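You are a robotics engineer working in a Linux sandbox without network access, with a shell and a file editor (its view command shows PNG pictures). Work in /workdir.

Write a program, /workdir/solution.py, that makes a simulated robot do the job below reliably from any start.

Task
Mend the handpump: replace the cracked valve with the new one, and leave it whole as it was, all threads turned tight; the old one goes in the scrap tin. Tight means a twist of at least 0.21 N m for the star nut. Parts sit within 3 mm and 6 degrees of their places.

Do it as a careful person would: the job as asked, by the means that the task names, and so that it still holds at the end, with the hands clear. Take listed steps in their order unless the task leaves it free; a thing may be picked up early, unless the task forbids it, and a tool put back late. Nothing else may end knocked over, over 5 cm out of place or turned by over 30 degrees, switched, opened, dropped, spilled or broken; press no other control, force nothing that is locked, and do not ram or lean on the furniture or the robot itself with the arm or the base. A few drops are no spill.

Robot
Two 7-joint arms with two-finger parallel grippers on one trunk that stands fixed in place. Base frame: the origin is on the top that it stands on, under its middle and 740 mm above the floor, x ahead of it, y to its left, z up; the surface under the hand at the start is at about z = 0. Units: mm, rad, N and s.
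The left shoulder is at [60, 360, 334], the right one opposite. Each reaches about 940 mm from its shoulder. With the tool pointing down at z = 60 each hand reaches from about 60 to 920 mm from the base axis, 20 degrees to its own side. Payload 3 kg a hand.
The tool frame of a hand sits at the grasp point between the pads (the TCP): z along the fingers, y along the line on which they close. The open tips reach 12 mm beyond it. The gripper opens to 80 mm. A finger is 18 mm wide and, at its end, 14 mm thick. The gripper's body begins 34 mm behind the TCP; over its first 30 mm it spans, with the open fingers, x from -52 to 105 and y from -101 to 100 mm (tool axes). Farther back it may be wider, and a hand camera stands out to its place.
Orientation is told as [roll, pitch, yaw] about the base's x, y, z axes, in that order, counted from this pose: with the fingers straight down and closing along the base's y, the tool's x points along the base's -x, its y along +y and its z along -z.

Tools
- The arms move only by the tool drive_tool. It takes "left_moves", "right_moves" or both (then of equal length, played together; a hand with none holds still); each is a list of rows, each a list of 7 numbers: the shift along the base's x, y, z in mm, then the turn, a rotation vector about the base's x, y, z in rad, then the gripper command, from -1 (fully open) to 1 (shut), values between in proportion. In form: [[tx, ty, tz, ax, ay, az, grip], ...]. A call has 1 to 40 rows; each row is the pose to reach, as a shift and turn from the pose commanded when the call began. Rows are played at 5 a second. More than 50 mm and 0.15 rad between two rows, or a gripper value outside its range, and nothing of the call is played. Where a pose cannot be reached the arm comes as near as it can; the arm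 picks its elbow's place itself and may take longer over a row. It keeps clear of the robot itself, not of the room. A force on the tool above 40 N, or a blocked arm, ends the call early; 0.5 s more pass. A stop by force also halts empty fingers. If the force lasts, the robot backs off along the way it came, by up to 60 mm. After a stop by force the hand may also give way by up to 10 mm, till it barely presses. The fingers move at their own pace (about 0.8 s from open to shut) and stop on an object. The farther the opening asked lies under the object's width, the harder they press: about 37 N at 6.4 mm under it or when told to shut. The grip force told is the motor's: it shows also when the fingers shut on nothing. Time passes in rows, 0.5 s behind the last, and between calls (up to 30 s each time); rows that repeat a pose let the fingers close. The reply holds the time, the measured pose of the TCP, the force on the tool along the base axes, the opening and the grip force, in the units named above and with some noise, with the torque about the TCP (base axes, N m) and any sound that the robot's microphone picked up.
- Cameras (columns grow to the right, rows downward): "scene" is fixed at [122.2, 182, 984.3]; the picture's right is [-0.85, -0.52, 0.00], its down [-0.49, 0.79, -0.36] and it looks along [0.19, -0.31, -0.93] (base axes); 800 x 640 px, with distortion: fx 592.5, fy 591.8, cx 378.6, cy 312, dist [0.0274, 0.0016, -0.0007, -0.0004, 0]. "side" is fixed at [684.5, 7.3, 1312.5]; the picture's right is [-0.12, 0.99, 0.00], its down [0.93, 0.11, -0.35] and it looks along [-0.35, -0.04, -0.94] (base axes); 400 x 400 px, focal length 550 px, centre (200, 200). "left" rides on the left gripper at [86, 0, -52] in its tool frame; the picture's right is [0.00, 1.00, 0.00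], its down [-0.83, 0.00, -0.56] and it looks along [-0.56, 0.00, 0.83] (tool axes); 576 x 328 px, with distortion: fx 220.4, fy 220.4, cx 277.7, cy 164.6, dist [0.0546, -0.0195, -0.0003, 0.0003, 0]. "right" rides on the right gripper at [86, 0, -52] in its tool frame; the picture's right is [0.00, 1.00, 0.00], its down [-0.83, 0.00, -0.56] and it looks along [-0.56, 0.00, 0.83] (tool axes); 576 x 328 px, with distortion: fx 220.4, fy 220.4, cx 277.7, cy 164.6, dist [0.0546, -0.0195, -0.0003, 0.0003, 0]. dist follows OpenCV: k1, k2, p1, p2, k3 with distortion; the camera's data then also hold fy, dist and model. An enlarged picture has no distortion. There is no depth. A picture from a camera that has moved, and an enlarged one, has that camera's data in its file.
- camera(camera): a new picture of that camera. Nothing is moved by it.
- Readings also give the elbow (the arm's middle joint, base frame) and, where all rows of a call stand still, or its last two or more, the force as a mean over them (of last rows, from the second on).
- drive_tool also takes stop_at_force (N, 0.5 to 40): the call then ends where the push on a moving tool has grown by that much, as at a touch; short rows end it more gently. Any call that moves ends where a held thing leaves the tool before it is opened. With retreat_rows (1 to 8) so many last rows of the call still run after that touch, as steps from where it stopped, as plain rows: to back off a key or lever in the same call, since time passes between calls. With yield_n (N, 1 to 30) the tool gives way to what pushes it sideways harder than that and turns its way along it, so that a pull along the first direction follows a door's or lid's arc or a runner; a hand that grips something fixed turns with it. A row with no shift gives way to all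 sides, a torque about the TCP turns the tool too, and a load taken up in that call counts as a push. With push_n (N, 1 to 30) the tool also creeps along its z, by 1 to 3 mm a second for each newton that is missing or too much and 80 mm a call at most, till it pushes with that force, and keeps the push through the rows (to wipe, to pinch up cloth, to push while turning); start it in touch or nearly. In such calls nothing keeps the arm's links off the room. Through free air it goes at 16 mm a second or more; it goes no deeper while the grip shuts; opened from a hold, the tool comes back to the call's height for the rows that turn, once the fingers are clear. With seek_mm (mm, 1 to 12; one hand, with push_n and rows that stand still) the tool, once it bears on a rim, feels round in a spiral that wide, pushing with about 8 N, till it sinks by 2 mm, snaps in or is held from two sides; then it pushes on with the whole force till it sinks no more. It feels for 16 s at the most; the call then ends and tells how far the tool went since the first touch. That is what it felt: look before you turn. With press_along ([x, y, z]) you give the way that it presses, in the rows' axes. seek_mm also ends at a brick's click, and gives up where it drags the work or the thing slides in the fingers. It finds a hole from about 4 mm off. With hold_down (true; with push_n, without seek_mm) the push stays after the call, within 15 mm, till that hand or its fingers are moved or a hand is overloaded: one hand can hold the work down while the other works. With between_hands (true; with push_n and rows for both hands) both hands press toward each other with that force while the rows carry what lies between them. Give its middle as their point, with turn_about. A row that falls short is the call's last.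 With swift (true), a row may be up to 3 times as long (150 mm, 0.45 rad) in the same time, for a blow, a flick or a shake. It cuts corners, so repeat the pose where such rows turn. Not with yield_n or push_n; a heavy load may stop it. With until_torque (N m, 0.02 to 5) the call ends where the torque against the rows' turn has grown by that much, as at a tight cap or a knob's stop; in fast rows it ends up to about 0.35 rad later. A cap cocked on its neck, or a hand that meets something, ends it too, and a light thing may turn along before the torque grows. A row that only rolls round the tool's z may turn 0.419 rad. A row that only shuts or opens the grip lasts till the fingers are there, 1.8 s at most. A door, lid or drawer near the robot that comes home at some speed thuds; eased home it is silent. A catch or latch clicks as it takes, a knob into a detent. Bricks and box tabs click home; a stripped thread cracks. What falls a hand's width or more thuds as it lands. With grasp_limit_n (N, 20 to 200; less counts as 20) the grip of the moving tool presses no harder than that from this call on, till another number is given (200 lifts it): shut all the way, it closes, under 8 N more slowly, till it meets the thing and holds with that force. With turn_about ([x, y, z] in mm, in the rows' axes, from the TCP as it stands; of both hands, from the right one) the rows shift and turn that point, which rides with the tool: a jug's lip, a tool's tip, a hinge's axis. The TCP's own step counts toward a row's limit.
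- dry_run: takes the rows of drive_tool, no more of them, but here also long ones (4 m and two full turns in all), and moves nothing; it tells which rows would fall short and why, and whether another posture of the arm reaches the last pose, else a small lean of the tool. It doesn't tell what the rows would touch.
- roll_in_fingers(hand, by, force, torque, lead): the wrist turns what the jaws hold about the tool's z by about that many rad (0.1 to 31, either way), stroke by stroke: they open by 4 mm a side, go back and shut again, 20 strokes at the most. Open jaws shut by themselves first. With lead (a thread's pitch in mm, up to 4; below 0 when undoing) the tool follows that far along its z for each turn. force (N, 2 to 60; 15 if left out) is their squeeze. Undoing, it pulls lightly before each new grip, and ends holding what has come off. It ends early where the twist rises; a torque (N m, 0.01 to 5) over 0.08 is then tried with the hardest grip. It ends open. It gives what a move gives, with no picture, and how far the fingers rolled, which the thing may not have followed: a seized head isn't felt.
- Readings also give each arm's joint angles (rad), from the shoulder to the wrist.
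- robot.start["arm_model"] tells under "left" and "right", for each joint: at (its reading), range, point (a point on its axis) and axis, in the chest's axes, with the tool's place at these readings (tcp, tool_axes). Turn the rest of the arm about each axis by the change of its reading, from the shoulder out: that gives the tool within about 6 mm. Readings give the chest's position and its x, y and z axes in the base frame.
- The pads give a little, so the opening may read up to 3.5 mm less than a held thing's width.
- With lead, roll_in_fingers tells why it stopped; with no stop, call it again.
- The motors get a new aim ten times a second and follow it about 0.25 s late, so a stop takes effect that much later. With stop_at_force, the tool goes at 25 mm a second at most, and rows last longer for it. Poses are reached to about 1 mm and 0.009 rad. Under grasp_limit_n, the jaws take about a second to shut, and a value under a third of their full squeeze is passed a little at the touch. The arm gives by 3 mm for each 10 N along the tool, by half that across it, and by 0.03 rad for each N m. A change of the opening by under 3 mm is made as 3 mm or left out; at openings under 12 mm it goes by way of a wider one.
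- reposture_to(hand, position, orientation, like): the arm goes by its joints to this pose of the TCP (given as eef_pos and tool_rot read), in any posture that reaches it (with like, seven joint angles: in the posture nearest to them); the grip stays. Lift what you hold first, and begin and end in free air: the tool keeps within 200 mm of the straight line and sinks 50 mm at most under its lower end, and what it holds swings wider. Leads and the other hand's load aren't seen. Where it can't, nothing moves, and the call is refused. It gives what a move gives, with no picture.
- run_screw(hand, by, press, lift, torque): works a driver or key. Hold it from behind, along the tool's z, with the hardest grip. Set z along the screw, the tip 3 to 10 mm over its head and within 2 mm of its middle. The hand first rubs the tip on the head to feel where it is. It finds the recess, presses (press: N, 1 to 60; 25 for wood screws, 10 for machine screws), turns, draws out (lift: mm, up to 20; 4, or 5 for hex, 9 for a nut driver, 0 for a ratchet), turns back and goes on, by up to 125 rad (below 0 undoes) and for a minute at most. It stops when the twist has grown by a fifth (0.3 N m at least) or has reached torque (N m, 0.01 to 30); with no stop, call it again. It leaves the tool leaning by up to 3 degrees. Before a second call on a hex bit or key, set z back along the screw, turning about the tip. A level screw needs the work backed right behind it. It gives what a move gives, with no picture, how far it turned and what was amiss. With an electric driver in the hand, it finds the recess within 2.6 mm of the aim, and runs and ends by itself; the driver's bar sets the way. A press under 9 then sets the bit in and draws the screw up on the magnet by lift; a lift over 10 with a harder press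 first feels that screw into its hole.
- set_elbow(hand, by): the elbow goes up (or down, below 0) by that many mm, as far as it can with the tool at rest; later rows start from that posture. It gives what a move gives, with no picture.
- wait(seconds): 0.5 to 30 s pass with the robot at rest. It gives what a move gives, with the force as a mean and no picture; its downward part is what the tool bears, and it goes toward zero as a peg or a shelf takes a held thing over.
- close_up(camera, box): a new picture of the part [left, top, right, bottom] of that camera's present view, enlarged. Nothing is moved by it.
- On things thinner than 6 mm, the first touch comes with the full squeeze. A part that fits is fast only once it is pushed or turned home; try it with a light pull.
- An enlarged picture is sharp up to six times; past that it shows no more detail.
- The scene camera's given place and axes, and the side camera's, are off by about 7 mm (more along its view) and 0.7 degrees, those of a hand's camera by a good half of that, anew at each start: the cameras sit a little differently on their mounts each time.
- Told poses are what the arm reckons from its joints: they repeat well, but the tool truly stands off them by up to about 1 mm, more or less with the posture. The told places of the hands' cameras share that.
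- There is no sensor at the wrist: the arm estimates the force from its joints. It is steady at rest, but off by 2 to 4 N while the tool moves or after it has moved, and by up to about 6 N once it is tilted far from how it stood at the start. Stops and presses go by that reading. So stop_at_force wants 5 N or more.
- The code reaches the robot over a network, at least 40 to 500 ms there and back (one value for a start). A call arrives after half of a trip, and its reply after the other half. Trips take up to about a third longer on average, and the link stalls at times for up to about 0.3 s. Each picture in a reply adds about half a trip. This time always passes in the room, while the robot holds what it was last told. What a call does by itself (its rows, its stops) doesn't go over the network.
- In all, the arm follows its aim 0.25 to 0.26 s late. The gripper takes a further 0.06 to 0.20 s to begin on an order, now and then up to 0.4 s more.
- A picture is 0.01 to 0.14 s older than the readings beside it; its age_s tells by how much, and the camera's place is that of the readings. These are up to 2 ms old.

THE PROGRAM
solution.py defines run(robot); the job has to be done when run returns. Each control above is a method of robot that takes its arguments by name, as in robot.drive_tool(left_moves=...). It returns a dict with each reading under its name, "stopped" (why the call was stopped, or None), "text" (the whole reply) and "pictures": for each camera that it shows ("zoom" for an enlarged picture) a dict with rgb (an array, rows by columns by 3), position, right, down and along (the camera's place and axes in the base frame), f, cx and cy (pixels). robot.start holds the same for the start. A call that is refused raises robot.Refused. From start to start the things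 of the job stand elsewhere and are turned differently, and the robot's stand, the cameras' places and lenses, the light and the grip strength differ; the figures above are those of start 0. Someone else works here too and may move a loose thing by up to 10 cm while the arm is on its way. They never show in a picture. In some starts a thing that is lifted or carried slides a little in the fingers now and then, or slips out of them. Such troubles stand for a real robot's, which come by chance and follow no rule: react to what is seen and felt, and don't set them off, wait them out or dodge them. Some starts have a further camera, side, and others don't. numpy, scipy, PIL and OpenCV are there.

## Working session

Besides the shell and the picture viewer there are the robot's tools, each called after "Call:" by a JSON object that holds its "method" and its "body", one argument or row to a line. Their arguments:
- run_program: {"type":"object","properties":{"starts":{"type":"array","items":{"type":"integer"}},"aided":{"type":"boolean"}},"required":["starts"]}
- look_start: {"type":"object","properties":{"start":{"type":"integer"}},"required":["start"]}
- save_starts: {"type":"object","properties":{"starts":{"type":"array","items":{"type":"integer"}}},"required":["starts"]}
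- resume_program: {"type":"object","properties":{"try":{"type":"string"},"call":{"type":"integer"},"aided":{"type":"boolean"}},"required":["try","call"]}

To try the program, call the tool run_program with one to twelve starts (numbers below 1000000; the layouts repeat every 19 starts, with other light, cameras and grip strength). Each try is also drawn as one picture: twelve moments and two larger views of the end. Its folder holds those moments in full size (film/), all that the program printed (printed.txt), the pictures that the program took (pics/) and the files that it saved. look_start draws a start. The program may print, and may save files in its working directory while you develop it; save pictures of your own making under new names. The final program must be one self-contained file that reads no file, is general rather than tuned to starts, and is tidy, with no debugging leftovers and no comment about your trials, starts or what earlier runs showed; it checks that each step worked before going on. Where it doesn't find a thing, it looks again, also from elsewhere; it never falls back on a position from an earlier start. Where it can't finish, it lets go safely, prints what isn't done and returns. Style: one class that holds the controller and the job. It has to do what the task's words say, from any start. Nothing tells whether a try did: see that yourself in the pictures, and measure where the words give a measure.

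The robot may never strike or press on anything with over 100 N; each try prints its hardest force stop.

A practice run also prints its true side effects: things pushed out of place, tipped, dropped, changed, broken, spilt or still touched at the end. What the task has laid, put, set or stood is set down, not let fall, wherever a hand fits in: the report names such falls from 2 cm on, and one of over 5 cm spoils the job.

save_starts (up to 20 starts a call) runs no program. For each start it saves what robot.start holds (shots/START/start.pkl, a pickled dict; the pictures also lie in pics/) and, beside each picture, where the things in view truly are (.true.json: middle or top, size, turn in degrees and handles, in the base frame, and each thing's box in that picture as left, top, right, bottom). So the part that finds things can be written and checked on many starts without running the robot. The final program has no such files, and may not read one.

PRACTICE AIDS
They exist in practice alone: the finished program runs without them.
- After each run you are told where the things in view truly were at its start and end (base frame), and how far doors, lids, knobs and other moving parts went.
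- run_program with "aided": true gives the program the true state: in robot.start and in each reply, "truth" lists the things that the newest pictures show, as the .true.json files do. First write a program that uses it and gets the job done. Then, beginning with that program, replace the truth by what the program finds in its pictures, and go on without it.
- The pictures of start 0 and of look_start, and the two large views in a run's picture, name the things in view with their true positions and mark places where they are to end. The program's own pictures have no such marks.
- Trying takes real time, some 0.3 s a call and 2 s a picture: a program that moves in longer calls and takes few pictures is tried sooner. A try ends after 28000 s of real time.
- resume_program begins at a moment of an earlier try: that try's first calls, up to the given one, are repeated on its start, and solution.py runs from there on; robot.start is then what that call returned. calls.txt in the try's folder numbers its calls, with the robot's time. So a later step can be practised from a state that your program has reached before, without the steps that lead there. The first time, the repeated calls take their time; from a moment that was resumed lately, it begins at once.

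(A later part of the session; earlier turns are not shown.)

```bash
cd /workdir && sed -n 860,1300p dev/core.py
```

```text
    def target(self, name, goal):
        if goal == "tin":
            return self.where["tin"] @ frame([0, 0, TIN_FLOOR])
        return self.home(name) @ frame([0, 0, THREAD * name.endswith("nut")])

    def has_arrived(self, name, goal):
        at = self.where[name]
        if goal == "aside":
            return slant(at) < 0.05 and at[2, 3] < 3 and self.elbow_room(name, at) > -20
        off = np.linalg.inv(self.where["tin"] if goal == "tin" else self.home(name)) @ at
        if goal == "tin":
            return (np.abs(middle(SHAPES[name], off)) < [40, 25, 24]).all()
        return np.linalg.norm(off[:3, 3]) < 2.6 and slant(off) < 0.07 and (name != "barrel" or abs(heading(off)) < 0.07)

    def swing(self, hand):
        """The yaws between which a hand turns its nut, clockwise end first."""
        inner = heading(self.where["base"]) - SIDE[hand] * rad(91)
        return sorted([inner, inner - SIDE[hand] * STROKE])

    def placings(self, hand, name, held, width, start, goal, spots):
        """Ways to put down a part that is held at the start pose: (cost, its frame, the hand's pose), best first."""
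        model, options = SHAPES[name], []
        upright = holding_pose(model, held, np.zeros(3), 0)[4]
        tilts = [upright]
        if goal == "tin":
            tilts.append(wrap(upright + np.pi))
        elif goal == "aside":
            tilts += [tilt for tilt in rad([-62, -52, -43, 33, 42]) if 0 < tilt / (upright or 1) < 1 and abs(upright) > 0.6]
        for tilt in (tilt for tilt in tilts if abs(tilt) < 1.3):
            spin = heading(tool_frame([0, 0, 0, 0, tilt]) @ held)
            for cost, at in spots if goal == "aside" else [(0, self.target(name, goal))]:
                yaws = -SIDE[hand] * rad(np.arange(-150, 256, 30 if goal == "aside" else 15))
                if name == "barrel":
                    yaws = heading(at) - spin + np.array([-1, 0, 1]) * 2 * np.pi
                    yaws = np.append(yaws, heading(at) - spin + np.array([-1, 1]) * np.pi) if goal == "aside" else yaws
                elif name.endswith("nut") and goal == "pump":
                    yaws = self.swing(hand)[1:] if name.startswith(hand) and abs(tilt - NUT_TILT) < 0.2 else []
                for yaw in yaws:
                    pose = holding_pose(model, held, at[:3, 3], yaw, tilt)
                    effort = self.strain(hand, pose) + (1 if name == "barrel" else 0.4) * abs(yaw - start[3])
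                    options.append((cost + effort + 6 * abs(tilt - upright) * (goal == "aside"), at, pose))
        options = sorted((option for option in options if option[0] < np.inf), key=lambda option: option[0])[:60]
        options = [(cost + self.crowding(pose, width + 12, name), at, pose) for cost, at, pose in options]
        return sorted((option for option in options if option[0] < np.inf), key=lambda option: option[0])

    def grasps(self, name, goal):
        """Ways to take a part from which it can be put at the goal: (hand, pose, width), best first."""
        at, model, options, sequels = self.where[name], SHAPES[name], [], {}
        axis = at[:3, 2]
        spots = self.spots(name, at[:3, 3])[:40] if goal == "aside" else None
        first = heading(at) if slant(at) < 0.1 else np.arctan2(axis[1], axis[0])
        tilts = rad([0, 12.5, 25] if slant(at) < 0.1 else [-55, -45, -30, -15, 0, 15, 25, 35, 45])
        for hand, (rank, (height, width)), step, tilt in itertools.product(SIDE, enumerate(model["grips"]), range(-24, 25), tilts):
            pose = pad_pose(put(at, [0, 0, height]), first + step * np.pi / 12, tilt)
            skew = abs(axis @ turn(pose[3])[:, 1])
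            if skew < 0.38 and self.strain(hand, pose) < np.inf:
                askew = abs(np.sin(pose[3] - heading(at))) if name == "barrel" and slant(at) < 0.1 else 0
                options.append((self.strain(hand, pose) + 15 * skew + 8 * askew + 1.5 * rank, hand, pose, height, width))
        found = []
        for cost, hand, pose, height, width in sorted(options, key=lambda option: option[0]):
            cost += self.crowding(pose, min(80, width + 22), name, [(model, at)])
            if cost < np.inf:
                held = self.gripped(pose, at, height)
                key = (hand, height, round(pose[3]), *held[:3, 0 if name == "barrel" else 2].round(1), *held[:3, 2].round(1))
                if key not in sequels:
                    sequels[key] = min([np.inf] + [option[0] for option in self.placings(hand, name, held, width, pose, goal, spots)])
                if sequels[key] < np.inf:
                    found.append((cost + sequels[key], hand, pose, height, width))
            if len(found) >= 90:
                break
        return [option[1:] for option in sorted(found, key=lambda option: option[0])]

    @staticmethod
    def gripped(pose, at, height):
        """A part's frame in the tool once the jaws have centred and squared it."""
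        held = np.linalg.inv(tool_frame(pose)) @ at
        point, axis = put(held, [0, 0, height]), held[:3, 2]
        return nudge(held, np.array([0, -point[1], 0, *np.cross(axis, axis * [1, 0, 1])]), point)

    def pick(self, name, goal):
        """Takes a part and lifts it, after two looks at it; returns without it if it is not where it was."""
        at, above, way = self.where[name], 70 if name == "barrel" else 110, None
        for plan in dict.fromkeys((goal, "aside")):
            for hand, pose, height, width in self.grasps(name, plan):
                self.make_way_for(hand)
                way = self.route(hand, pose + above * UP, [pose])
                if way:
                    break
            if way:
                break
        else:
            raise RuntimeError("no hand can take the " + name)
        self.travel(hand, pose + above * UP, way)
        views = []
        for rise in (above, 40):
            self.move(hand, pose + rise * UP, gap=min(80, width + 22), step=20, rest=1)
            views += self.close_views(hand, name, self.where[name])
            if not self.confirm(name, views):
                self.move(hand, pose + above * UP)
                del self.where[name]
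                return
            new = self.where[name]
            shift = put(new, [0, 0, height]) - put(at, [0, 0, height])
            if np.linalg.norm(shift) > 8 or new[:3, 2] @ at[:3, 2] < 0.98:
                return
            spin = wrap(heading(new) - heading(at)) if name == "barrel" and slant(at) < 0.1 else 0
            pose, at = pose + [*shift, spin, 0], new
        if not self.move(hand, pose + 35 * UP, pose, step=5, rest=1, stop_at_force=15):
            del self.where[name]
            raise RuntimeError("the hand met something on its way down to the " + name)
        del self.where[name]
        if abs(self.grip(hand, 0) - width + 1) > (4 if slant(at) < 0.1 else 9):
            raise RuntimeError("the jaws did not shut on the " + name)
        self.load[hand] = name, self.gripped(pose, at, height), width
        rise = 38 if slant(at) < 0.1 else 30 + 0.9 * SHAPES[name]["size"]
        if not self.move(hand, pose + rise * UP, step=6, rest=2):
            del self.load[hand]
            raise RuntimeError("the %s does not lift" % name)
        lean = pose[4] - holding_pose(SHAPES[name], self.load[hand][1], np.zeros(3), 0)[4]
        self.check_load(hand, lean if name == "barrel" else 0)

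    def place(self, hand, goal):
        """Carries the held part to the goal, or aside if it cannot go there as it is held, and sets it down."""
        name, held, width = self.load[hand]
        model, way = SHAPES[name], None
        self.make_way_for(hand)
        for goal in dict.fromkeys((goal, "aside")):
            spots = self.spots(name, self.pose[hand]) if goal == "aside" else None
            above = {"aside": 20, "tin": 60, "pump": 36 if name == "barrel" else 26}[goal]
            for _, at, pose in self.placings(hand, name, held, width, self.pose[hand], goal, spots):
                way = self.route(hand, pose + above * UP, [pose])
                if way:
                    break
            if way:
                break
        else:
            raise RuntimeError("there is no way to put down the " + name)
        self.travel(hand, pose + above * UP, way)
        if goal == "tin":
            if not self.confirm("tin", [self.view(hand)]):
                del self.where["tin"]
                return
            at = self.target(name, goal)
            if np.linalg.norm(at[:2, 3] - pose[:2]) > 25:
                return
        for attempt in range(3):
            pose = self.line_up(hand, at, pose, above, goal == "pump")
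            high = self.touch_down(hand, pose)
            if goal == "pump" and high > 2.8 and attempt:
                high = self.feel_in(hand, pose)
            if high < (2.8 if goal == "pump" else 9 + model["size"] / 5):
                break
            self.move(hand, pose + above * UP, step=8)
        else:
            self.refusals[name] = True
            raise RuntimeError("the %s does not go down into its place" % name)
        if name.endswith("nut") and goal == "pump":
            self.catch_thread(hand)
        else:
            self.let_go(hand)

    def line_up(self, hand, at, pose, above, exact):
        """Looks at the load and brings it right over its place; returns the pose that sets it down."""
        for _ in range(3):
            before = holding_pose(SHAPES[self.load[hand][0]], self.load[hand][1], at[:3, 3], 0)[4]
            self.check_load(hand)
            name, held, _ = self.load[hand]
            change = wrap(holding_pose(SHAPES[name], held, at[:3, 3], 0)[4] - before)
            tilt, yaw = pose[4] + change, pose[3]
            if name == "barrel" and exact:
                yaw += wrap(heading(at) - heading(tool_frame([0, 0, 0, yaw, tilt]) @ held))
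            pose = holding_pose(SHAPES[name], held, at[:3, 3], yaw, tilt)
            moved = np.abs((pose + above * UP - self.pose[hand]) * [1, 1, 0.3, 60, 60]).max()
            self.move(hand, pose + above * UP, step=8, rest=1)
            if moved < 2 or not exact:
                break
        return pose

    def feel_in(self, hand, pose):
        """Feels round for the hole with a part that bears on a rim; returns its height above the pose."""
        self.play(hand, [(self.pose[hand], 0)] * 2, push_n=8, seek_mm=4, press_along=[0, 0, -1])
        self.take_reading(hand)
        return self.pose[hand][2] - pose[2]

    def let_go(self, hand):
        """Opens the hand, draws it off, and looks whether the part stands as it was put."""
        name, held, width = self.load.pop(hand)
        at = tool_frame(self.pose[hand]) @ held
        self.grip(hand, min(80, width + (23 if name == "barrel" else 12)))
        self.where[name], views = self.levelled(name, at), []
        for rise in (45, 50):
            self.move(hand, self.pose[hand] + rise * UP, step=15, rest=1)
            views += self.close_views(hand, name, at)
        if not self.confirm(name, views):
            del self.where[name]

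    def recover(self, trouble=None):
        """Opens and raises each hand that holds nothing and is low."""
        if trouble:
            print("Trouble: %s." % trouble)
        for hand in SIDE:
            if hand not in self.load and self.pose[hand][2] < 300:
                self.grip(hand, min(80, max(self.gap(hand) + 12, 45)))
                for _ in range(3):
                    if self.room([self.pose[hand] + 40 * UP], PALM) > 3:
                        self.move(hand, self.pose[hand] + 40 * UP, step=10)

    def bring(self, name, goal):
        """Gets a part aside, into the tin or onto the pump, whatever becomes of it on the way."""
        self.refusals = {}
        for _ in range(16):
            hand = next((hand for hand, load in self.load.items() if load[0] == name), None)
            try:
                missing = [other for other in ("tin", name)[:1 if hand else 2] if other not in self.where]
                if missing:
                    self.find(*missing)
                elif hand:
                    self.place(hand, "aside" if self.refusals.pop(name, False) else goal)
                elif name in self.threaded or self.has_arrived(name, goal):
                    return
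                else:
                    self.pick(name, goal)
            except (RuntimeError, self.robot.Refused) as trouble:
                self.recover(trouble)
        raise RuntimeError("the %s could not be put in its place" % name)

    # ------------------------------------------------------------ the nuts

    def nut_pose(self, hand, rise, yaw):
        """The pose that holds a nut that stands so far up its stud."""
        return pad_pose(put(self.home(hand + " nut"), [0, 0, NUT["grips"][0][0] + rise]), yaw, NUT_TILT)

    def stroke(self, hand, rise, start, end, squeeze=0):
        """Steps that let go of the nut at the end yaw, swing back, take it and turn it to there."""
        arc = [self.nut_pose(hand, rise, yaw) for yaw in np.linspace(start, end, 4)]
        return [(pose, 39) for pose in arc[::-1] + arc[:1]] + [(pose, squeeze) for pose in arc + arc[-1:]]

    def work(self, hand, steps):
        """Plays strokes. After a stop it lets go and returns gently to their last pose."""
        if self.play(hand, steps, swift=True):
            return True
        self.grip(hand, 42)
        self.move(hand, steps[-1][0], step=5)
        return False

    def is_fast(self, hand):
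        """Whether the held nut resists a light pull."""
        pose = self.pose[hand]
        self.move(hand, pose + 2.8 * UP, rest=2)
        fast = self.tool(hand)[2, 3] - pose[2] < 1.7 or self.now[hand + "_wrist_force"][2] < -4.5
        if fast:
            self.move(hand, pose)
        return fast

    def sight_nut(self, hand):
        """Comes down to above a nut, with looks at the pump that set the camera and the arm's reckoning right."""
        name, views = hand + " nut", [view for view in self.overview if view["hand"] == hand]
        over = self.nut_pose(hand, 160, np.mean(self.swing(hand)))
        self.grip(hand, 60)
        for pose in (over + [0, 0, 0, SIDE[hand] * 0.8, -NUT_TILT], over + [0, 0, 0, -SIDE[hand] * 0.5, -NUT_TILT], over - 115 * UP):
            if self.go(hand, pose):
                self.move(hand, pose)
                views += [self.view(hand)] + [view for view in [self.view(hand, middle(NUT, self.home(name)), 45)] if view]
                seen = self.calibrate(hand, views, self.where["base"])
                if len(self.threaded) == 2:
                    self.note_pump(frame([*seen[:2, 3], 0], seen[:3, :3]))
                shift = self.home(name)[:3, 3] - put(seen, [0, STUD_Y * SIDE[hand], NUT_Z])
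                self.shift[hand] += shift
                self.take_reading(hand, frame(shift) @ self.aim[hand])
                for view in views:
                    view["tool"], view["eye"] = frame(shift) @ view["tool"], frame(shift) @ view["eye"]

    def undo(self, hand):
        """Turns a nut off its stud and ends holding it."""
        name, (clockwise, anticlockwise) = hand + " nut", self.swing(hand)
        self.make_way_for(hand)
        self.sight_nut(hand)
        self.travel(hand, self.nut_pose(hand, 40, (clockwise + anticlockwise) / 2))
        if not self.move(hand, self.nut_pose(hand, 25, clockwise), self.nut_pose(hand, 0, clockwise), gap=46, step=5, stop_at_force=15):
            raise RuntimeError("the hand met something on its way down to the " + name)
        if abs(self.grip(hand, 0) - 30) > 3:
            raise RuntimeError("the jaws did not shut on the " + name)
        self.move(hand, *[self.nut_pose(hand, 0, yaw) for yaw in np.linspace(clockwise, anticlockwise, 7)[1:]])
        done = 1
        while self.gap(hand) > 35 or self.is_fast(hand):
            if done > 2 * STROKES:
                raise RuntimeError("the %s does not come off" % name)
            count = int(np.clip(STROKES - 2 - done, 1, 4))
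            self.work(hand, [step for k in range(done + 1, done + count + 1)
                             for step in self.stroke(hand, THREAD * min(1, k / STROKES), clockwise, anticlockwise)])
            done += count
        self.threaded.remove(name)
        del self.where[name]
        pose = self.nut_pose(hand, THREAD, anticlockwise)
        self.load[hand] = name, np.linalg.inv(tool_frame(pose)) @ self.target(name, "pump"), 31
        try:
            self.move(hand, pose + 14 * UP, step=4)
            self.move(hand, self.nut_pose(hand, 30, (clockwise + anticlockwise) / 2) + [0, 18 * SIDE[hand], 0, 0, 0], step=15)
        except RuntimeError as trouble:
            self.recover(trouble)

    def catch_thread(self, hand):
        """Turns the nut that bears on its stud, under a light push, till it resists a pull."""
        name, (clockwise, anticlockwise) = self.load.pop(hand)[0], self.swing(hand)
        centre = self.home(name)[:3, 3]
        pose = self.pose[hand] - 1.5 * UP
        arc = [np.array([*(centre + turn(angle) @ (pose[:3] - centre)), pose[3] + angle, pose[4]]) for angle in np.linspace(0, -STROKE, 7)]
        self.move(hand, *arc, arc[-1] + 1.5 * UP)
        for _ in range(10):
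            if self.gap(hand) < 35 and self.is_fast(hand):
                self.threaded.add(name)
                self.where[name] = self.target(name, "pump")
                return
            self.move(hand, self.nut_pose(hand, THREAD, clockwise), step=2)
            steps = self.stroke(hand, THREAD, anticlockwise, clockwise)
            self.work(hand, steps[:6] + [(pose - 1.5 * UP, gap) for pose, gap in steps[5:]] + steps[-1:])
            if self.gap(hand) < 25:
                raise RuntimeError("the %s has fallen off its stud" % name)
        self.load[hand] = name, np.linalg.inv(tool_frame(self.pose[hand])) @ self.target(name, "pump"), 31
        self.refusals[name] = True
        self.move(hand, self.pose[hand] + 20 * UP, step=4)
        raise RuntimeError("the %s does not catch its thread" % name)

    def twist(self, hand):
        return -float(self.tool(hand)[:3, 2] @ self.now[hand + "_wrist_torque"]) / np.cos(NUT_TILT)

    def tighten(self, hand):
        """Runs a started nut down with a light grip, then turns it by small steps till it is tight."""
        name, (clockwise, anticlockwise) = hand + " nut", self.swing(hand)
        self.grip(hand, 39)
        self.move(hand, self.nut_pose(hand, THREAD, clockwise), step=3)
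        for done in range(1, STROKES - 4, 4):
            self.work(hand, [step for k in range(done + 1, done + 5)
                             for step in self.stroke(hand, THREAD * (1 - k / STROKES), anticlockwise, clockwise, 27)])
        for _ in range(24):
            self.work(hand, self.stroke(hand, 0, anticlockwise, clockwise)[:5])
            for yaw in np.linspace(anticlockwise, clockwise, 4)[1:]:
                self.grip(hand, 0)
                self.move(hand, self.nut_pose(hand, 0, yaw), rest=1)
                held = self.twist(hand)
                self.grip(hand, 39)
                if held - self.twist(hand) > TIGHT:
                    return self.leave_nut(hand)
        raise RuntimeError("the %s does not come tight" % name)

    def leave_nut(self, hand):
        """Draws the hand off a tight nut and looks whether that is down on the flange."""
        name, yaw = hand + " nut", np.mean(self.swing(hand))
        self.grip(hand, 46)
        self.move(hand, self.nut_pose(hand, 0, yaw), self.nut_pose(hand, 40, yaw), step=12, rest=1)
        self.where[name] = self.home(name)
        views, lift = self.close_views(hand, name, self.where[name]), np.eye(6)[2:3] * 3
        at, share = self.refine(name, views, self.match(name, views, [self.where[name]], lift)[0][2], lift)
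        if share > 0.4 and at[2, 3] > NUT_Z + 2:
            raise RuntimeError("the %s is tight before it is down" % name)

    # ------------------------------------------------------------ the job

    def steps(self):
        yield "finding the things", self.survey
        for hand in SIDE:
            yield "undoing the %s nut" % hand, lambda hand=hand: self.undo(hand)
            yield "laying the %s nut aside" % hand, lambda hand=hand: self.bring(hand + " nut", "aside")
        yield "lifting off the barrel", lambda: self.bring("barrel", "aside")
        yield "putting the cracked valve in the tin", self.scrap_valve
        yield "seating the new valve", lambda: self.bring("new valve", "pump")
        yield "putting the barrel back", lambda: self.bring("barrel", "pump")
        for hand in SIDE:
            yield "starting the %s nut" % hand, lambda hand=hand: self.bring(hand + " nut", "pump")
            yield "tightening the %s nut" % hand, lambda hand=hand: self.tighten(hand)

    def scrap_valve(self):
        self.where["old valve"] = self.home("old valve")
        self.bring("old valve", "tin")

    def mend(self):
        steps = list(self.steps())
        try:
            while steps:
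                steps[0][1]()
                print("Done: %s." % steps.pop(0)[0])
        except (RuntimeError, self.robot.Refused) as trouble:
            print("Stopped: %s. Not done: %s." % (trouble, "; ".join(text for text, _ in steps)))
        self.clear_away()

    def clear_away(self):
        """Sets down what is still held and takes the hands out of the way."""
        for action in (self.lay_aside, self.lay_down_here, lambda hand: self.recover(), self.stand_by):
            for hand in SIDE:
                try:
                    action(hand)
                except (RuntimeError, self.robot.Refused) as trouble:
                    print("While clearing away: %s." % trouble)

    def lay_aside(self, hand):
        if hand in self.load:
            self.place(hand, "aside")

    def lay_down_here(self, hand):
        if hand in self.load:
            self.move(hand, self.pose[hand] * (1 - UP), step=5, stop_at_force=10)
            self.let_go(hand)


def run(robot):
    Mender(robot).mend()
```

```bash
cd /workdir && cat dev/tail.py && cat dev/mk.sh dev/lg.sh && cat dev/rec.py && cat dev/show.py
```

```text
# ================================================================ practice only
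import pickle, time, traceback, copy
TRUE = {"barrel": "pump barrel", "old valve": "cracked valve", "new valve": "new valve", "left nut": "star nut",
        "right nut": "star nut", "tin": "scrap tin", "pump": "pump barrel", "base": "pump barrel", "leaflet": "leaflet"}


def brief(at):
    return "%s h%.1f s%.1f" % (at[:3, 3].round(1).tolist(), np.degrees(heading(at)), np.degrees(slant(at)))


class Spy:
    def __init__(self, robot):
        self.r, self.start, self.Refused, self.t, self.cpu = robot, robot.start, robot.Refused, 0, time.process_time()
        self.n = 0

    def __getattr__(self, name):
        def call(**kw):
            cpu = time.process_time() - self.cpu
            if cpu > 2.5:
                print("   cpu %.1f" % cpu)
            out = getattr(self.r, name)(**kw)
            self.n += 1
            self.last = out
            self.t, self.cpu = out.get("time", self.t), time.process_time()
            if name == "dry_run" and "every row is in reach" not in out["text"]:
                print("   dry:", out["text"][:60], "...", out["text"][-90:].replace("\n", " "))
            if name != "dry_run" and (out.get("stopped") or "sound" in out.get("text", "").lower() or "seek_mm" in kw):
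                hand = "left" if "left_moves" in kw else "right"
                print("   #%d t%.0f %s stop: %s | F %s | %s" % (self.n, self.t, hand, (out.get("stopped") or "")[:90].replace("the force on the tool changed by as much as was asked", "touch")[:75], out.get(hand + "_wrist_force"),
                      [l for l in out["text"].split("\n") if "sound" in l.lower() or "seek" in l.lower() or "felt" in l.lower()]))
            return out
        return call


class Dev(Mender):
    def __init__(self, robot):
        self.pics, self.cases, self.shares = [], [], []
        super().__init__(Spy(robot))

    def say(self, *text):
        print("#%d t%.0f" % (self.robot.n, self.robot.t), *text)

    def view(self, hand, point=None, radius=0.0):
        view = super().view(hand, point, radius)
        if view:
            view["id"] = len(self.pics)
            self.pics.append(dict(hand=hand, pic=self.robot.last["pictures"][hand if point is None else "zoom"], tool=view["tool"],
                                  gap=self.gap(hand), load=view["load"], truth=self.robot.last.get("truth", []), call=self.robot.n))
        return view

    def case(self, kind, views, **more):
        self.cases.append(copy.deepcopy(dict(kind=kind, views=[v["id"] for v in views], where=self.where, load=self.load,
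                                             mount=self.mount, shift=self.shift, threaded=self.threaded, pose=self.pose, call=self.robot.n, **more)))
        return self.cases[-1]

    def error(self, name, at):
        seen = [t for p in self.pics[-3:] for t in p["truth"] if t["name"] == TRUE[name]]
        if not seen or name == "leaflet":
            return ""
        model = SHAPES["barrel" if name in ("pump", "base") else name]
        centre = put(at, model["middle"] * [0, 0, 1] + ([-20.5, 0, 0] if model is BARREL else 0) + np.array([0, 0, 54 * (name in ("pump", "base"))]))
        seen = [t for t in self.pics[-1]["truth"] if t["name"] == TRUE[name]] or seen
        t = min(seen, key=lambda t: np.linalg.norm(centre - t["centre"]))
        return "err %s true yaw %s tilt %s" % ((centre - t["centre"]).round(1).tolist(), t.get("yaw"), t.get("tilt"))

    def calibrate(self, hand, views, pump=None):
        case = self.case("calibrate", views, hand=hand, pump=pump)
        at = case["out"] = super().calibrate(hand, views, pump)
        self.say("calibrate", hand, (np.linalg.inv(CAMERA) @ self.mount[hand])[:3, 3].round(1), np.degrees(cv2.Rodrigues((np.linalg.inv(CAMERA) @ self.mount[hand])[:3, :3])[0].ravel()).round(2), "shift", self.shift[hand].round(1),
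                 *([brief(at), self.error("pump", at)] if pump is not None else []))
        return at

    def rough_places(self, name, views):
        case = self.case("rough", views, name=name)
        found = case["out"] = super().rough_places(name, views)
        self.say("rough", name, [brief(at) for at in found[:2]])
        return found

    def exact_place(self, name, views, rough):
        case = self.case("exact", views, name=name, rough=rough)
        at, share = case["out"] = super().exact_place(name, views, rough)
        self.say("exact", name, len(views), brief(at), "share %.2f" % share, self.error(name, at))
        return at, share

    def refine(self, *args, **kw):
        at, share = super().refine(*args, **kw)
        self.shares.append(round(float(share), 2))
        return at, share

    def confirm(self, name, views):
        case = self.case("confirm", views, name=name)
        self.shares = []
        ok = super().confirm(name, views)
        case["out"] = ok, self.where[name]
        self.say("confirm", name, ok, brief(self.where[name]), self.shares, self.error(name, self.where[name]))
        return ok

    def check_load(self, hand, *args, **kw):
        case, n, before = self.case("load", [], hand=hand, args=args), len(self.pics), self.load[hand][1]
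        self.shares = []
        out = super().check_load(hand, *args, **kw)
        case["views"], case["out"] = list(range(n, len(self.pics))), self.load[hand][1]
        name, held, _ = self.load[hand]
        tool = tool_frame(self.pose[hand])
        self.say("load", name, brief(tool @ held), "moved", ((tool @ held)[:3, 3] - (tool @ before)[:3, 3]).round(1), self.shares, self.error(name, tool @ held))
        return out

    def travel(self, hand, goal, way=None):
        self.say("travel", hand, goal[:3].round(), np.degrees(goal[3:]).round(), "via", [p[:3].round().tolist() for p in (way or [])[:-1]])
        return super().travel(hand, goal, way)

    def touch_down(self, hand, pose):
        high = super().touch_down(hand, pose)
        self.say("touch_down high %.1f" % high, self.now[hand + "_wrist_force"])
        return high

    def feel_in(self, hand, pose):
        high = super().feel_in(hand, pose)
        self.say("feel_in high %.1f" % high, (self.pose[hand] - pose)[:2].round(1), self.now["text"][:300])
        return high

    def is_fast(self, hand):
        fast = super().is_fast(hand)
        print("fast" if fast else "FREE", end=" ")
        return fast

    def twist(self, hand):
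        value = super().twist(hand)
        print("%.2f" % value, end=" " if self.gap(hand) < 35 else " | ")
        return value

    def dump(self):
        pickle.dump(dict(pics=self.pics, cases=self.cases, table=self.table_tone, mount=self.mount), open("rec.pkl", "wb"))


def script(job):
    job.mend()

#SCRIPT

def run(robot):
    job = Dev(robot)
    try:
        script(job)
    except Exception:
        print("FAILED", traceback.format_exc())
    finally:
        job.say("end")
        job.dump()
        print("\n" * 3000)
#!/bin/bash
# mk.sh [script.py]: practice build
cd /workdir/dev && python - "$1" <<'P'
import sys
t=open('tail.py').read()
if sys.argv[1]: t=t.replace('#SCRIPT',open(sys.argv[1]).read())
open('/workdir/solution.py','w').write(open('core.py').read()+t)
P
python -m py_compile /workdir/solution.py && echo built
#!/bin/bash
grep -v '^$' /workdir/runs/$1/printed.txt | sed -e 's/np.float64//g' -e 's/  */ /g' -e 's/\.0\([],]\)/\1/g' -e 's/, /,/g' | cut -c1-${2:-180}
import pickle,numpy as np,copy,importlib
import core
from core import *
from show import *
np.set_printoptions(suppress=True,linewidth=170)
class Run:
    def __init__(s,name):
        s.d=pickle.load(open(f'/workdir/runs/{name}/rec.pkl','rb')); s.cases=s.d['cases']; s.pics=s.d['pics']; s.name=name
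    def view(s,i,mount=None):
        p=s.pics[i]; v=read_picture(p['pic']); h=p['hand']
        return dict(v,hand=h,tool=p['tool'],eye=p['tool']@(mount or s.d['mount'])[h],tone=v['tone']-s.d['table'][h],fingers=fingers(p['gap']),truth=p['truth'],gap=p['gap'],id=i,load=p.get('load'))
    def job(s,c,final=False):
        m=Mender.__new__(Mender); m.rng=np.random.default_rng(0); c=copy.deepcopy(c)
        for k in('where','load','mount','shift','pose','threaded'): setattr(m,k,c[k])
        if final: m.mount=s.d['mount']
        m.overview=[s.view(i,m.mount) for i in (0,1)]
        return m,[s.view(i,m.mount) for i in c['views']]
    def of(s,kind,name=None): return [c for c in s.cases if c['kind']==kind and (name is None or c.get('name')==name)]
def brief(at): return "%s h%.1f s%.1f" % (at[:3, 3].round(1).tolist(), np.degrees(heading(at)), np.degrees(slant(at)))
import cv2,numpy as np,core
from core import *
def rgb_of(view): return np.ascontiguousarray((cv2.cvtColor(view['lab'],cv2.COLOR_Lab2BGR).clip(0,1)*255).astype(np.uint8))
def draw(view,things,k=1,im=None,col=(0,255,255)):
    if im is None: im=cv2.resize(rgb_of(view),None,fx=k,fy=k,interpolation=cv2.INTER_CUBIC)
    for model,at in things:
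        try: p,_=edge_points(model,at,view,[t for t in things if t[1] is not at]+[(view['fingers'],view['tool'])])
        except Exception: continue
        for q in project(view,put(at,p)): cv2.circle(im,tuple(int(x) for x in ((q+0.5)*k-0.5)*8),8,col,-1,shift=3)
    return im
def evid(view,ev=None):
    ev=colour_evidence(view['tone']) if ev is None else ev; pal=np.array([[0,0,0],[0,200,0],[0,0,255],[0,160,255],[40,60,120],[255,200,200]])
    return (np.einsum('chw,cd->hwd',ev.clip(0),pal)).clip(0,255).astype(np.uint8)
def mont(ims,cols,out,w=None):
    w=w or ims[0].shape[1]; ims=[cv2.resize(i,(w,w*328//576),interpolation=cv2.INTER_AREA) for i in ims]
    while len(ims)%cols: ims.append(np.zeros_like(ims[0]))
    cv2.imwrite(out,np.vstack([np.hstack(ims[i:i+cols]) for i in range(0,len(ims),cols)]))
```

Call:
{"method": "run_program", "body": {
  "starts": [0,2,11,9],
  "aided": true
}}

```text
start 0: the program ran to its end; ended at 950 s after 419 calls; force stops 0; side effects: none; picture: runs/017_start0/film.png
truly, at the start (base frame, mm): new valve middle [228.0, 130.0, 11.0], turned -91.0 degrees; pump barrel middle [358.0, -50.0, 122.0], turned -90.0 degrees; star nut middle [378.0, 22.0, 72.0], turned -90.0 degrees; star nut middle [378.0, -122.0, 72.0], turned -90.0 degrees; cracked valve middle [378.0, -50.0, 61.0], turned -90.0 degrees; pump scrap top [314.0, -205.0, 4.0], turned 117.0 degrees; leaflet middle [615.0, 0.0, 133.0], turned -90.0 degrees; scrap tin middle [314.0, -205.0, 15.0], turned 117.0 degrees
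truly, at the end (base frame, mm): new valve middle [378.0, -51.0, 61.0], turned -100.0 degrees; pump barrel middle [359.0, -50.0, 122.0], turned -91.0 degrees; star nut middle [378.0, 22.0, 72.0], turned -88.0 degrees; star nut middle [378.0, -122.0, 72.0], turned -104.0 degrees; cracked valve middle [314.0, -203.0, 15.0], turned -90.0 degrees; pump scrap top [314.0, -205.0, 4.0], turned 117.0 degrees; clay pot middle [678.0, -610.0, 43.0], turned -90.0 degrees; twine spool middle [698.0, 490.0, 36.0], turned -90.0 degrees

start 2: the program ran to its end; ended at 747 s after 1223 calls; force stops 9, the hardest at 55 N; side effects: none; picture: runs/017_start2/film.png
truly, at the start (base frame, mm): new valve middle [43.0, 207.0, 11.0], turned -123.0 degrees; pump barrel middle [259.0, 50.0, 122.0], turned -90.0 degrees; star nut middle [278.0, 122.0, 72.0], turned -90.0 degrees; star nut middle [278.0, -22.0, 72.0], turned -90.0 degrees; pump scrap top [250.0, -150.0, 4.0], turned 158.0 degrees; leaflet middle [527.0, 95.0, 133.0], turned -100.0 degrees; scrap tin middle [250.0, -150.0, 15.0], turned 158.0 degrees; clay pot middle [578.0, -510.0, 43.0], turned -90.0 degrees
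truly, at the end (base frame, mm): new valve middle [43.0, 207.0, 11.0], turned -123.0 degrees; pump barrel middle [372.0, 324.0, 68.0], turned -94.0 degrees; star nut middle [332.0, 199.0, 8.0], turned -128.0 degrees; star nut middle [451.0, -161.0, 8.0], turned -78.0 degrees; cracked valve middle [250.0, -149.0, 15.0], turned -105.0 degrees; pump scrap top [250.0, -150.0, 4.0], turned 158.0 degrees; clay pot middle [578.0, -510.0, 43.0], turned -90.0 degrees; twine spool middle [598.0, 590.0, 36.0], turned -90.0 degrees

start 11: the program ran to its end; ended at 1020 s after 412 calls; force stops 0; side effects: none; picture: runs/017_start11/film.png
truly, at the start (base frame, mm): new valve middle [287.0, 167.0, 11.0], turned -10.0 degrees; pump barrel middle [359.0, 50.0, 122.0], turned -90.0 degrees; star nut middle [378.0, 122.0, 72.0], turned -90.0 degrees; star nut middle [378.0, -22.0, 72.0], turned -90.0 degrees; cracked valve middle [378.0, 50.0, 61.0], turned -90.0 degrees; pump scrap top [291.0, -135.0, 4.0], turned -77.0 degrees; leaflet middle [600.0, -6.0, 133.0], turned -95.0 degrees; scrap tin middle [291.0, -135.0, 15.0], turned -77.0 degrees; clay pot middle [678.0, -510.0, 43.0], turned -90.0 degrees
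truly, at the end (base frame, mm): new valve middle [378.0, 49.0, 61.0], turned -9.0 degrees; pump barrel middle [359.0, 50.0, 122.0], turned -90.0 degrees; star nut middle [378.0, 122.0, 72.0], turned -70.0 degrees; star nut middle [378.0, -22.0, 72.0], turned -90.0 degrees; cracked valve middle [289.0, -133.0, 15.0], turned -89.0 degrees; pump scrap top [291.0, -135.0, 4.0], turned -77.0 degrees; clay pot middle [678.0, -510.0, 43.0], turned -90.0 degrees; twine spool middle [698.0, 590.0, 36.0], turned -90.0 degrees

start 9: the program ran to its end; ended at 1065 s after 415 calls; force stops 0; side effects: none; picture: runs/017_start9/film.png
truly, at the start (base frame, mm): new valve middle [336.0, 233.0, 11.0], turned 161.0 degrees; pump barrel middle [358.0, 0.0, 122.0], turned -90.0 degrees; star nut middle [378.0, 72.0, 72.0], turned -90.0 degrees; star nut middle [378.0, -72.0, 72.0], turned -90.0 degrees; pump scrap top [316.0, -182.0, 4.0], turned -99.0 degrees; leaflet middle [587.0, 10.0, 133.0], turned -96.0 degrees; clay pot middle [678.0, -560.0, 43.0], turned -90.0 degrees
truly, at the end (base frame, mm): new valve middle [378.0, -1.0, 61.0], turned 151.0 degrees; pump barrel middle [359.0, 1.0, 122.0], turned -90.0 degrees; star nut middle [378.0, 72.0, 72.0], turned -76.0 degrees; star nut middle [378.0, -72.0, 72.0], turned -55.0 degrees; cracked valve middle [318.0, -184.0, 15.0], turned -90.0 degrees; pump scrap top [316.0, -182.0, 4.0], turned -99.0 degrees; clay pot middle [678.0, -560.0, 43.0], turned -90.0 degrees; twine spool middle [698.0, 540.0, 36.0], turned -90.0 degrees
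```

```bash
cd /workdir && dev/lg.sh 017_start0 170 | sed -n 14,200p
```

```text
#19 t8 travel left [440. 500. 345.] [-60. 0.] via []
#22 t22 travel right [ 380. -123. 241.] [68. 0.] via []
#26 t25 calibrate right [ 1.9 5. -3.1] [ 0.08 -0.03 -0.16] shift [0. 0. 0.] [379.2,-50.6,0.3] h-0.1 s0.0 err [0.7,-0.5,-0.2] true yaw -90.0 tilt 0
#27 t25 travel right [ 380. -123. 241.] [143. 0.] via []
#31 t29 calibrate right [ 1.8 5.1 -3.2] [ 0.1 -0.04 -0.22] shift [ 0. 0. -0.3] [379.3,-50.7,0] h-0.1 s0.0 err [0.8,-0.7,-0.5] true yaw -90.0 tilt 0
#32 t29 travel right [ 380. -123. 126.] [114. 25.] via []
#36 t32 calibrate right [ 2. 4.9 -3.1] [ 0.06 -0.08 -0.12] shift [ 0. 0. -0.4] [379.3,-50.7,0.1] h-0.2 s0.0 err [0.8,-0.7,-0.4] true yaw -90.0 tilt 0
#36 t32 travel right [ 380. -125. 121.] [114. 25.] via []
fast fast fast fast fast fast fast fast fast fast fast fast fast FREE Done: undoing the right nut.
#84 t192 travel right [ 450. -282. 37.] [90. 25.] via []
#86 t194 load right nut [449.7,-279.3,20.4] h-46.9 s0.0 moved [-0.4 0.5 0.6] [0.92,0.92,0.92,0.92] err [0.7,-1.3,0.4] true yaw -131.0 tilt 0
 #89 t199 right stop: stopped in row 8 (right hand): touch; the | F [0.1,-1.9,1.9] | []
#89 t199 touch_down high -0.1 [0.1,-1.9,1.9]
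#94 t203 confirm right nut True [451.2,-280.2,0] h-47.0 s0.0 [0.91,0.91] err [1.2,-1.2,0] true yaw -131.0 tilt 0
Done: laying the right nut aside.
#95 t203 travel right [ 440. -500. 345.] [60. 0.] via []
#98 t208 travel left [381. 23. 241.] [-68. 0.] via []
#102 t213 calibrate left [ 0.1 -1.3 -5.8] [ 0.03 -0.19 -0.23] shift [0. 0. 0.] [376.6,-50.3,-0.8] h-0.1 s0.0 err [-1.9,-0.3,-1.3] true yaw -90.0 tilt 0
#103 t213 travel left [381. 23. 241.] [-142. 0.] via []
#107 t217 calibrate left [ 0. -1.2 -5.8] [ 0.05 -0.13 -0.16] shift [ 2.8 -0.4 0.8] [379.7,-50.7,-0.3] h-0.1 s0.0 err [1.2,-0.6,-0.8] true yaw -90.0 tilt 0
#108 t217 travel left [381. 23. 126.] [-114. 25.] via []
#112 t220 calibrate left [ 0. -1.3 -5.8] [ 0.03 -0.13 -0.17] shift [ 2.6 -0.5 1.1] [379.5,-50.7,0.1] h-0.1 s0.0 err [1,-0.7,-0.4] true yaw -90.0 tilt 0
#112 t220 travel left [381. 23. 121.] [-114. 25.] via []
fast fast fast fast fast fast fast fast fast fast fast fast fast FREE Done: undoing the left nut.
#160 t386 travel left [371. 102. 37.] [-120. 25.] via [[381,41,111],[371,102,111]]
#162 t388 load left nut [369.5,99.5,20.2] h-28.9 s0.1 moved [-0.3 -0.4 0.6] [0.96,0.93,0.95,0.76] err [1.5,-0.5,0.2] true yaw -90.0 tilt 0
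 #165 t393 left stop: stopped in row 7 (left hand): touch; the c | F [-1.2,0.3,-0.9] | []
#165 t393 touch_down high 0.5 [-1.2,0.3,-0.9]
#170 t397 confirm left nut True [371.1,100,0] h-29.0 s0.0 [0.85,0.85] err [1.1,-1,0] true yaw -90.0 tilt 0
Done: laying the left nut aside.
 cpu 8.0
#171 t397 travel left [379. -51. 236.] [-0. 0.] via [[372,103,236],[379,-51,236]]
#174 t412 confirm barrel True [379.4,-50.3,53.5] h-0.5 s0.0 [0.73,0.75] err [0.9,-0.1,-1] true yaw -90.0 tilt 0
#176 t413 confirm barrel True [379.5,-50.3,53.7] h-0.4 s0.0 [0.73,0.74] err [1,-0.2,-0.8] true yaw -90.0 tilt 0
#180 t420 load barrel [379.9,-50.4,92.2] h-0.6 s0.0 moved [-0.2 -0.1 0.6] [0.81,0.69,0.82,0.72] err [1.4,-0.2,-0.3] true yaw -90.0 tilt 0
#181 t420 travel left [430. 220. 131.] [-0. 0.] via [[380,-50,203],[430,220,203]]
#183 t425 load barrel [429.5,220.8,20.4] h-0.3 s0.0 moved [ 0.1 -0.2 -0. ] [0.8,0.78,0.83,0.72] err [1,-0.1,-0.1] true yaw -90.0 tilt 0
 #186 t430 left stop: stopped in row 6 (left hand): touch; the c | F [-0.2,0.9,-6.1] | []
#186 t430 touch_down high 0.8 [-0.2,0.9,-6.1]
#191 t435 confirm barrel True [429.7,219.1,0] h0.5 s0.0 [0.81,0.81] err [0.2,-0.1,-0.5] true yaw -90.0 tilt 0
Done: lifting off the barrel.
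#192 t435 travel left [379. -51. 180.] [-90. 0.] via []
#195 t442 confirm old valve True [379.5,-48.4,54.1] h0.4 s0.0 [0.81,0.81] err [1.5,1.6,3.6] true yaw -90.0 tilt 0
#197 t443 confirm old valve True [379.5,-48,54.6] h2.7 s0.0 [0.77,0.78] err [1.5,2,4.1] true yaw -90.0 tilt 0
#201 t450 load old valve [379.8,-51.5,87.6] h3.1 s0.1 moved [ 0. -4. -5.3] [0.84,0.88,0.75,0.84] err [1.8,-1.5,-0.9] true yaw -90.0 tilt 0
#202 t450 travel left [ 315. -202. 89.] [-90. 0.] via [[380,-47,113],[270,-125,113],[315,-202,113]]
#204 t453 confirm tin True [315.3,-205,0] h116.8 s0.0 [0.76,0.76] err [1.3,0,0] true yaw 117.0 tilt 0
#205 t453 load old valve [315.8,-207.2,64] h2.7 s0.1 moved [-0. -0.1 -0.1] [0.85,0.82,0.83,0.83] err [1.8,-2.2,-0.5] true yaw -90.0 tilt 1
 #208 t461 left stop: stopped in row 9 (left hand): touch; the c | F [-1.8,-1,0.1] | []
#208 t461 touch_down high -0.3 [-1.8,-1,0.1]
#213 t465 confirm old valve True [315.6,-204,4] h3.0 s0.0 [0.87,0.88] err [1.6,-1,-0.5] true yaw -90.0 tilt 0
Done: putting the cracked valve in the tin.
#214 t465 travel left [440. 500. 345.] [-60. 0.] via []
#216 t471 travel right [229. 132. 130.] [114. 0.] via []
#219 t477 confirm new valve True [230.4,129.4,0] h9.4 s0.0 [0.86,0.86] err [2.4,-0.6,-0.5] true yaw -91.0 tilt 0
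#221 t479 confirm new valve True [230.3,129.4,0] h9.4 s0.0 [0.87,0.87] err [2.3,-0.6,-0.5] true yaw -91.0 tilt 0
#225 t486 load new valve [231,130.3,37.2] h9.3 s0.1 moved [-0.2 0.7 -0.7] [0.91,0.91,0.89,0.9] err [2,0.3,-1.3] true yaw -91.0 tilt 0
#226 t486 travel right [379. -51. 97.] [105. -0.] via [[231,130,97],[270,-51,97],[379,-51,97]]
#228 t490 load new valve [379.1,-50.8,75.8] h0.1 s0.2 moved [ 0.1 -0.2 0.1] [0.9,0.9,0.9,0.89] err [1.2,-0.8,-0.7] true yaw -100.0 tilt 0
 #231 t495 right stop: stopped in row 7 (right hand): touch; the | F [-0.5,0.5,1.5] | []
#231 t495 touch_down high -0.7 [-0.5,0.5,1.5]
#236 t500 confirm new valve True [378.9,-52.3,50.6] h-0.1 s0.0 [0.87,0.81] err [0.9,-1.3,0.1] true yaw -100.0 tilt 0
Done: seating the new valve.
#237 t500 travel right [ 440. -500. 345.] [60. 0.] via []
#239 t503 travel left [430. 219. 182.] [0. 0.] via []
#242 t508 confirm barrel True [429.5,219.1,0] h0.5 s0.0 [0.82,0.82] err [-0,-0.1,-0.5] true yaw -90.0 tilt 0
#244 t509 confirm barrel True [429.8,219.1,0] h0.5 s0.0 [0.81,0.81] err [0.3,-0,-0.5] true yaw -90.0 tilt 0
#248 t516 load barrel [429.2,218.9,38.8] h0.5 s0.3 moved [0.3 0.1 0.6] [0.79,0.66,0.82,0.67] err [0.1,-0.3,0.4] true yaw -90.0 tilt 0
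#249 t516 travel left [379. -51. 201.] [-0. -0.] via [[430,219,201],[379,-51,201]]
#251 t520 load barrel [379.2,-50.7,89.9] h0.0 s0.1 moved [-0.2 -0.2 0. ] [0.8,0.69,0.77,0.68] err [0.6,-0.7,0.4] true yaw -90.0 tilt 0
 #254 t526 left stop: stopped in row 7 (left hand): touch; the c | F [-0.4,1.4,-4.5] | []
#254 t526 touch_down high 0.2 [-0.4,1.4,-4.5]
#259 t530 confirm barrel True [379.3,-50.8,54] h-1.0 s0.0 [0.76,0.78] err [-0.2,-0.4,-0.5] true yaw -91.0 tilt 0
Done: putting the barrel back.
#260 t530 travel left [440. 500. 345.] [-60. 0.] via []
#262 t534 travel right [ 451. -282. 127.] [88. 25.] via []
#265 t538 confirm right nut True [451.3,-279.8,0] h-47.0 s0.0 [0.86,0.86] err [1.3,-0.8,0] true yaw -131.0 tilt 0
#267 t540 confirm right nut True [451.1,-280,0] h-47.0 s0.0 [0.86,0.86] err [1.1,-1,0] true yaw -131.0 tilt 0
#271 t546 load right nut [451.4,-279.7,37.9] h-47.0 s0.2 moved [-0.1 0.3 0.2] [0.96,0.94,0.95,0.96] err [1.4,-0.7,-0.1] true yaw -131.0 tilt 0
#272 t546 travel right [ 381. -124. 115.] [136. 25.] via []
#274 t549 load right nut [377.8,-122,97.8] h0.7 s0.1 moved [-0.9 0.7 -0.3] [0.93,0.94,0.93,0.67] err [-0.2,0,-0.2] true yaw -83.0 tilt 0
 #277 t553 right stop: stopped in row 3 (right hand): touch; the | F [0.1,-1.4,0.9] | []
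#277 t553 touch_down high 4.9 [0.1,-1.4,0.9]
#279 t554 load right nut [379.4,-123.5,98.3] h0.7 s0.1 moved [ 0.3 -0.1 0. ] [0.94,0.92,0.93,0.69] err [0.4,-0.5,0.3] true yaw -83.0 tilt 1
 #282 t559 right stop: stopped in row 4 (right hand): touch; the | F [0.3,0.3,1.7] | []
#282 t559 touch_down high 4.9 [0.3,0.3,1.7]
 #283 t564 right stop: stopped in row 2 (right hand): it sank and bears again,or is held from two | F [0.2,-0.1,1.4] | []
#283 t564 feel_in high -0.1 [-0.8 0.3] time: 563.7
left_eef_pos: [438.6,500.2,345.3]
left_tool_rot: [-0.002,0.002,-1.049]
left_wrist_force: [-1.2,0.6,-1]
left_mean force: [-1.22,0.59,-0.98]
left_wrist_torque: [-0.04,-0.26,-0.02]
left_finger_gap: 79.9
left_finger_force: 0.1
left_joint angles: [-0.454,-0.452,0.093,2.494,0.0
fast Done: starting the right nut.
0.03 0.04 | 0.07 0.04 | 0.25 0.24 | 0.14 0.15 | 0.08 0.13 | 0.05 0.13 | 0.28 0.17 | 0.14 0.13 | 0.43 -0.01 | Done: tightening the right nut.
#333 t730 travel right [ 440. -500. 345.] [60. 0.] via []
#335 t734 travel left [372. 102. 127.] [-119. 25.] via []
#338 t738 confirm left nut True [371.1,99.9,0] h-29.0 s0.0 [0.84,0.84] err [1.1,-1.1,0] true yaw -90.0 tilt 0
#340 t740 confirm left nut True [371,99.8,0] h-29.0 s0.0 [0.86,0.86] err [1,-1.2,0] true yaw -90.0 tilt 0
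#344 t747 load left nut [370.5,98.2,37.9] h-28.8 s0.4 moved [-0.4 -1.7 -0.3] [0.82,0.92,0.85,0.69] err [0.5,-2.9,-0.1] true yaw -90.0 tilt 0
#345 t747 travel left [379. 25. 115.] [-91. 25.] via [[372,102,115],[379,25,115]]
#347 t749 load left nut [379.7,21.8,98] h-1.2 s0.3 moved [0. 0.5 0.1] [0.92,0.91,0.93,0.92] err [1.7,-2.2,0] true yaw -62.0 tilt 1
 #350 t754 left stop: stopped in row 6 (left hand): touch; the c | F [-0.1,0.9,-1.9] | []
#350 t754 touch_down high 0.1 [-0.1,0.9,-1.9]
fast Done: starting the left nut.
-0.12 -0.05 | 0.01 -0.05 | -0.02 -0.04 | -0.22 -0.16 | -0.05 -0.13 | -0.13 -0.14 | -0.17 -0.13 | -0.11 -0.21 | 0.27 0.06 | 0.17 -0.14 | 0.04 -0.19 | 0.62 -0.09 | Done: ti
#418 t946 travel left [440. 500. 345.] [-60. 0.] via []
#419 t950 end
```

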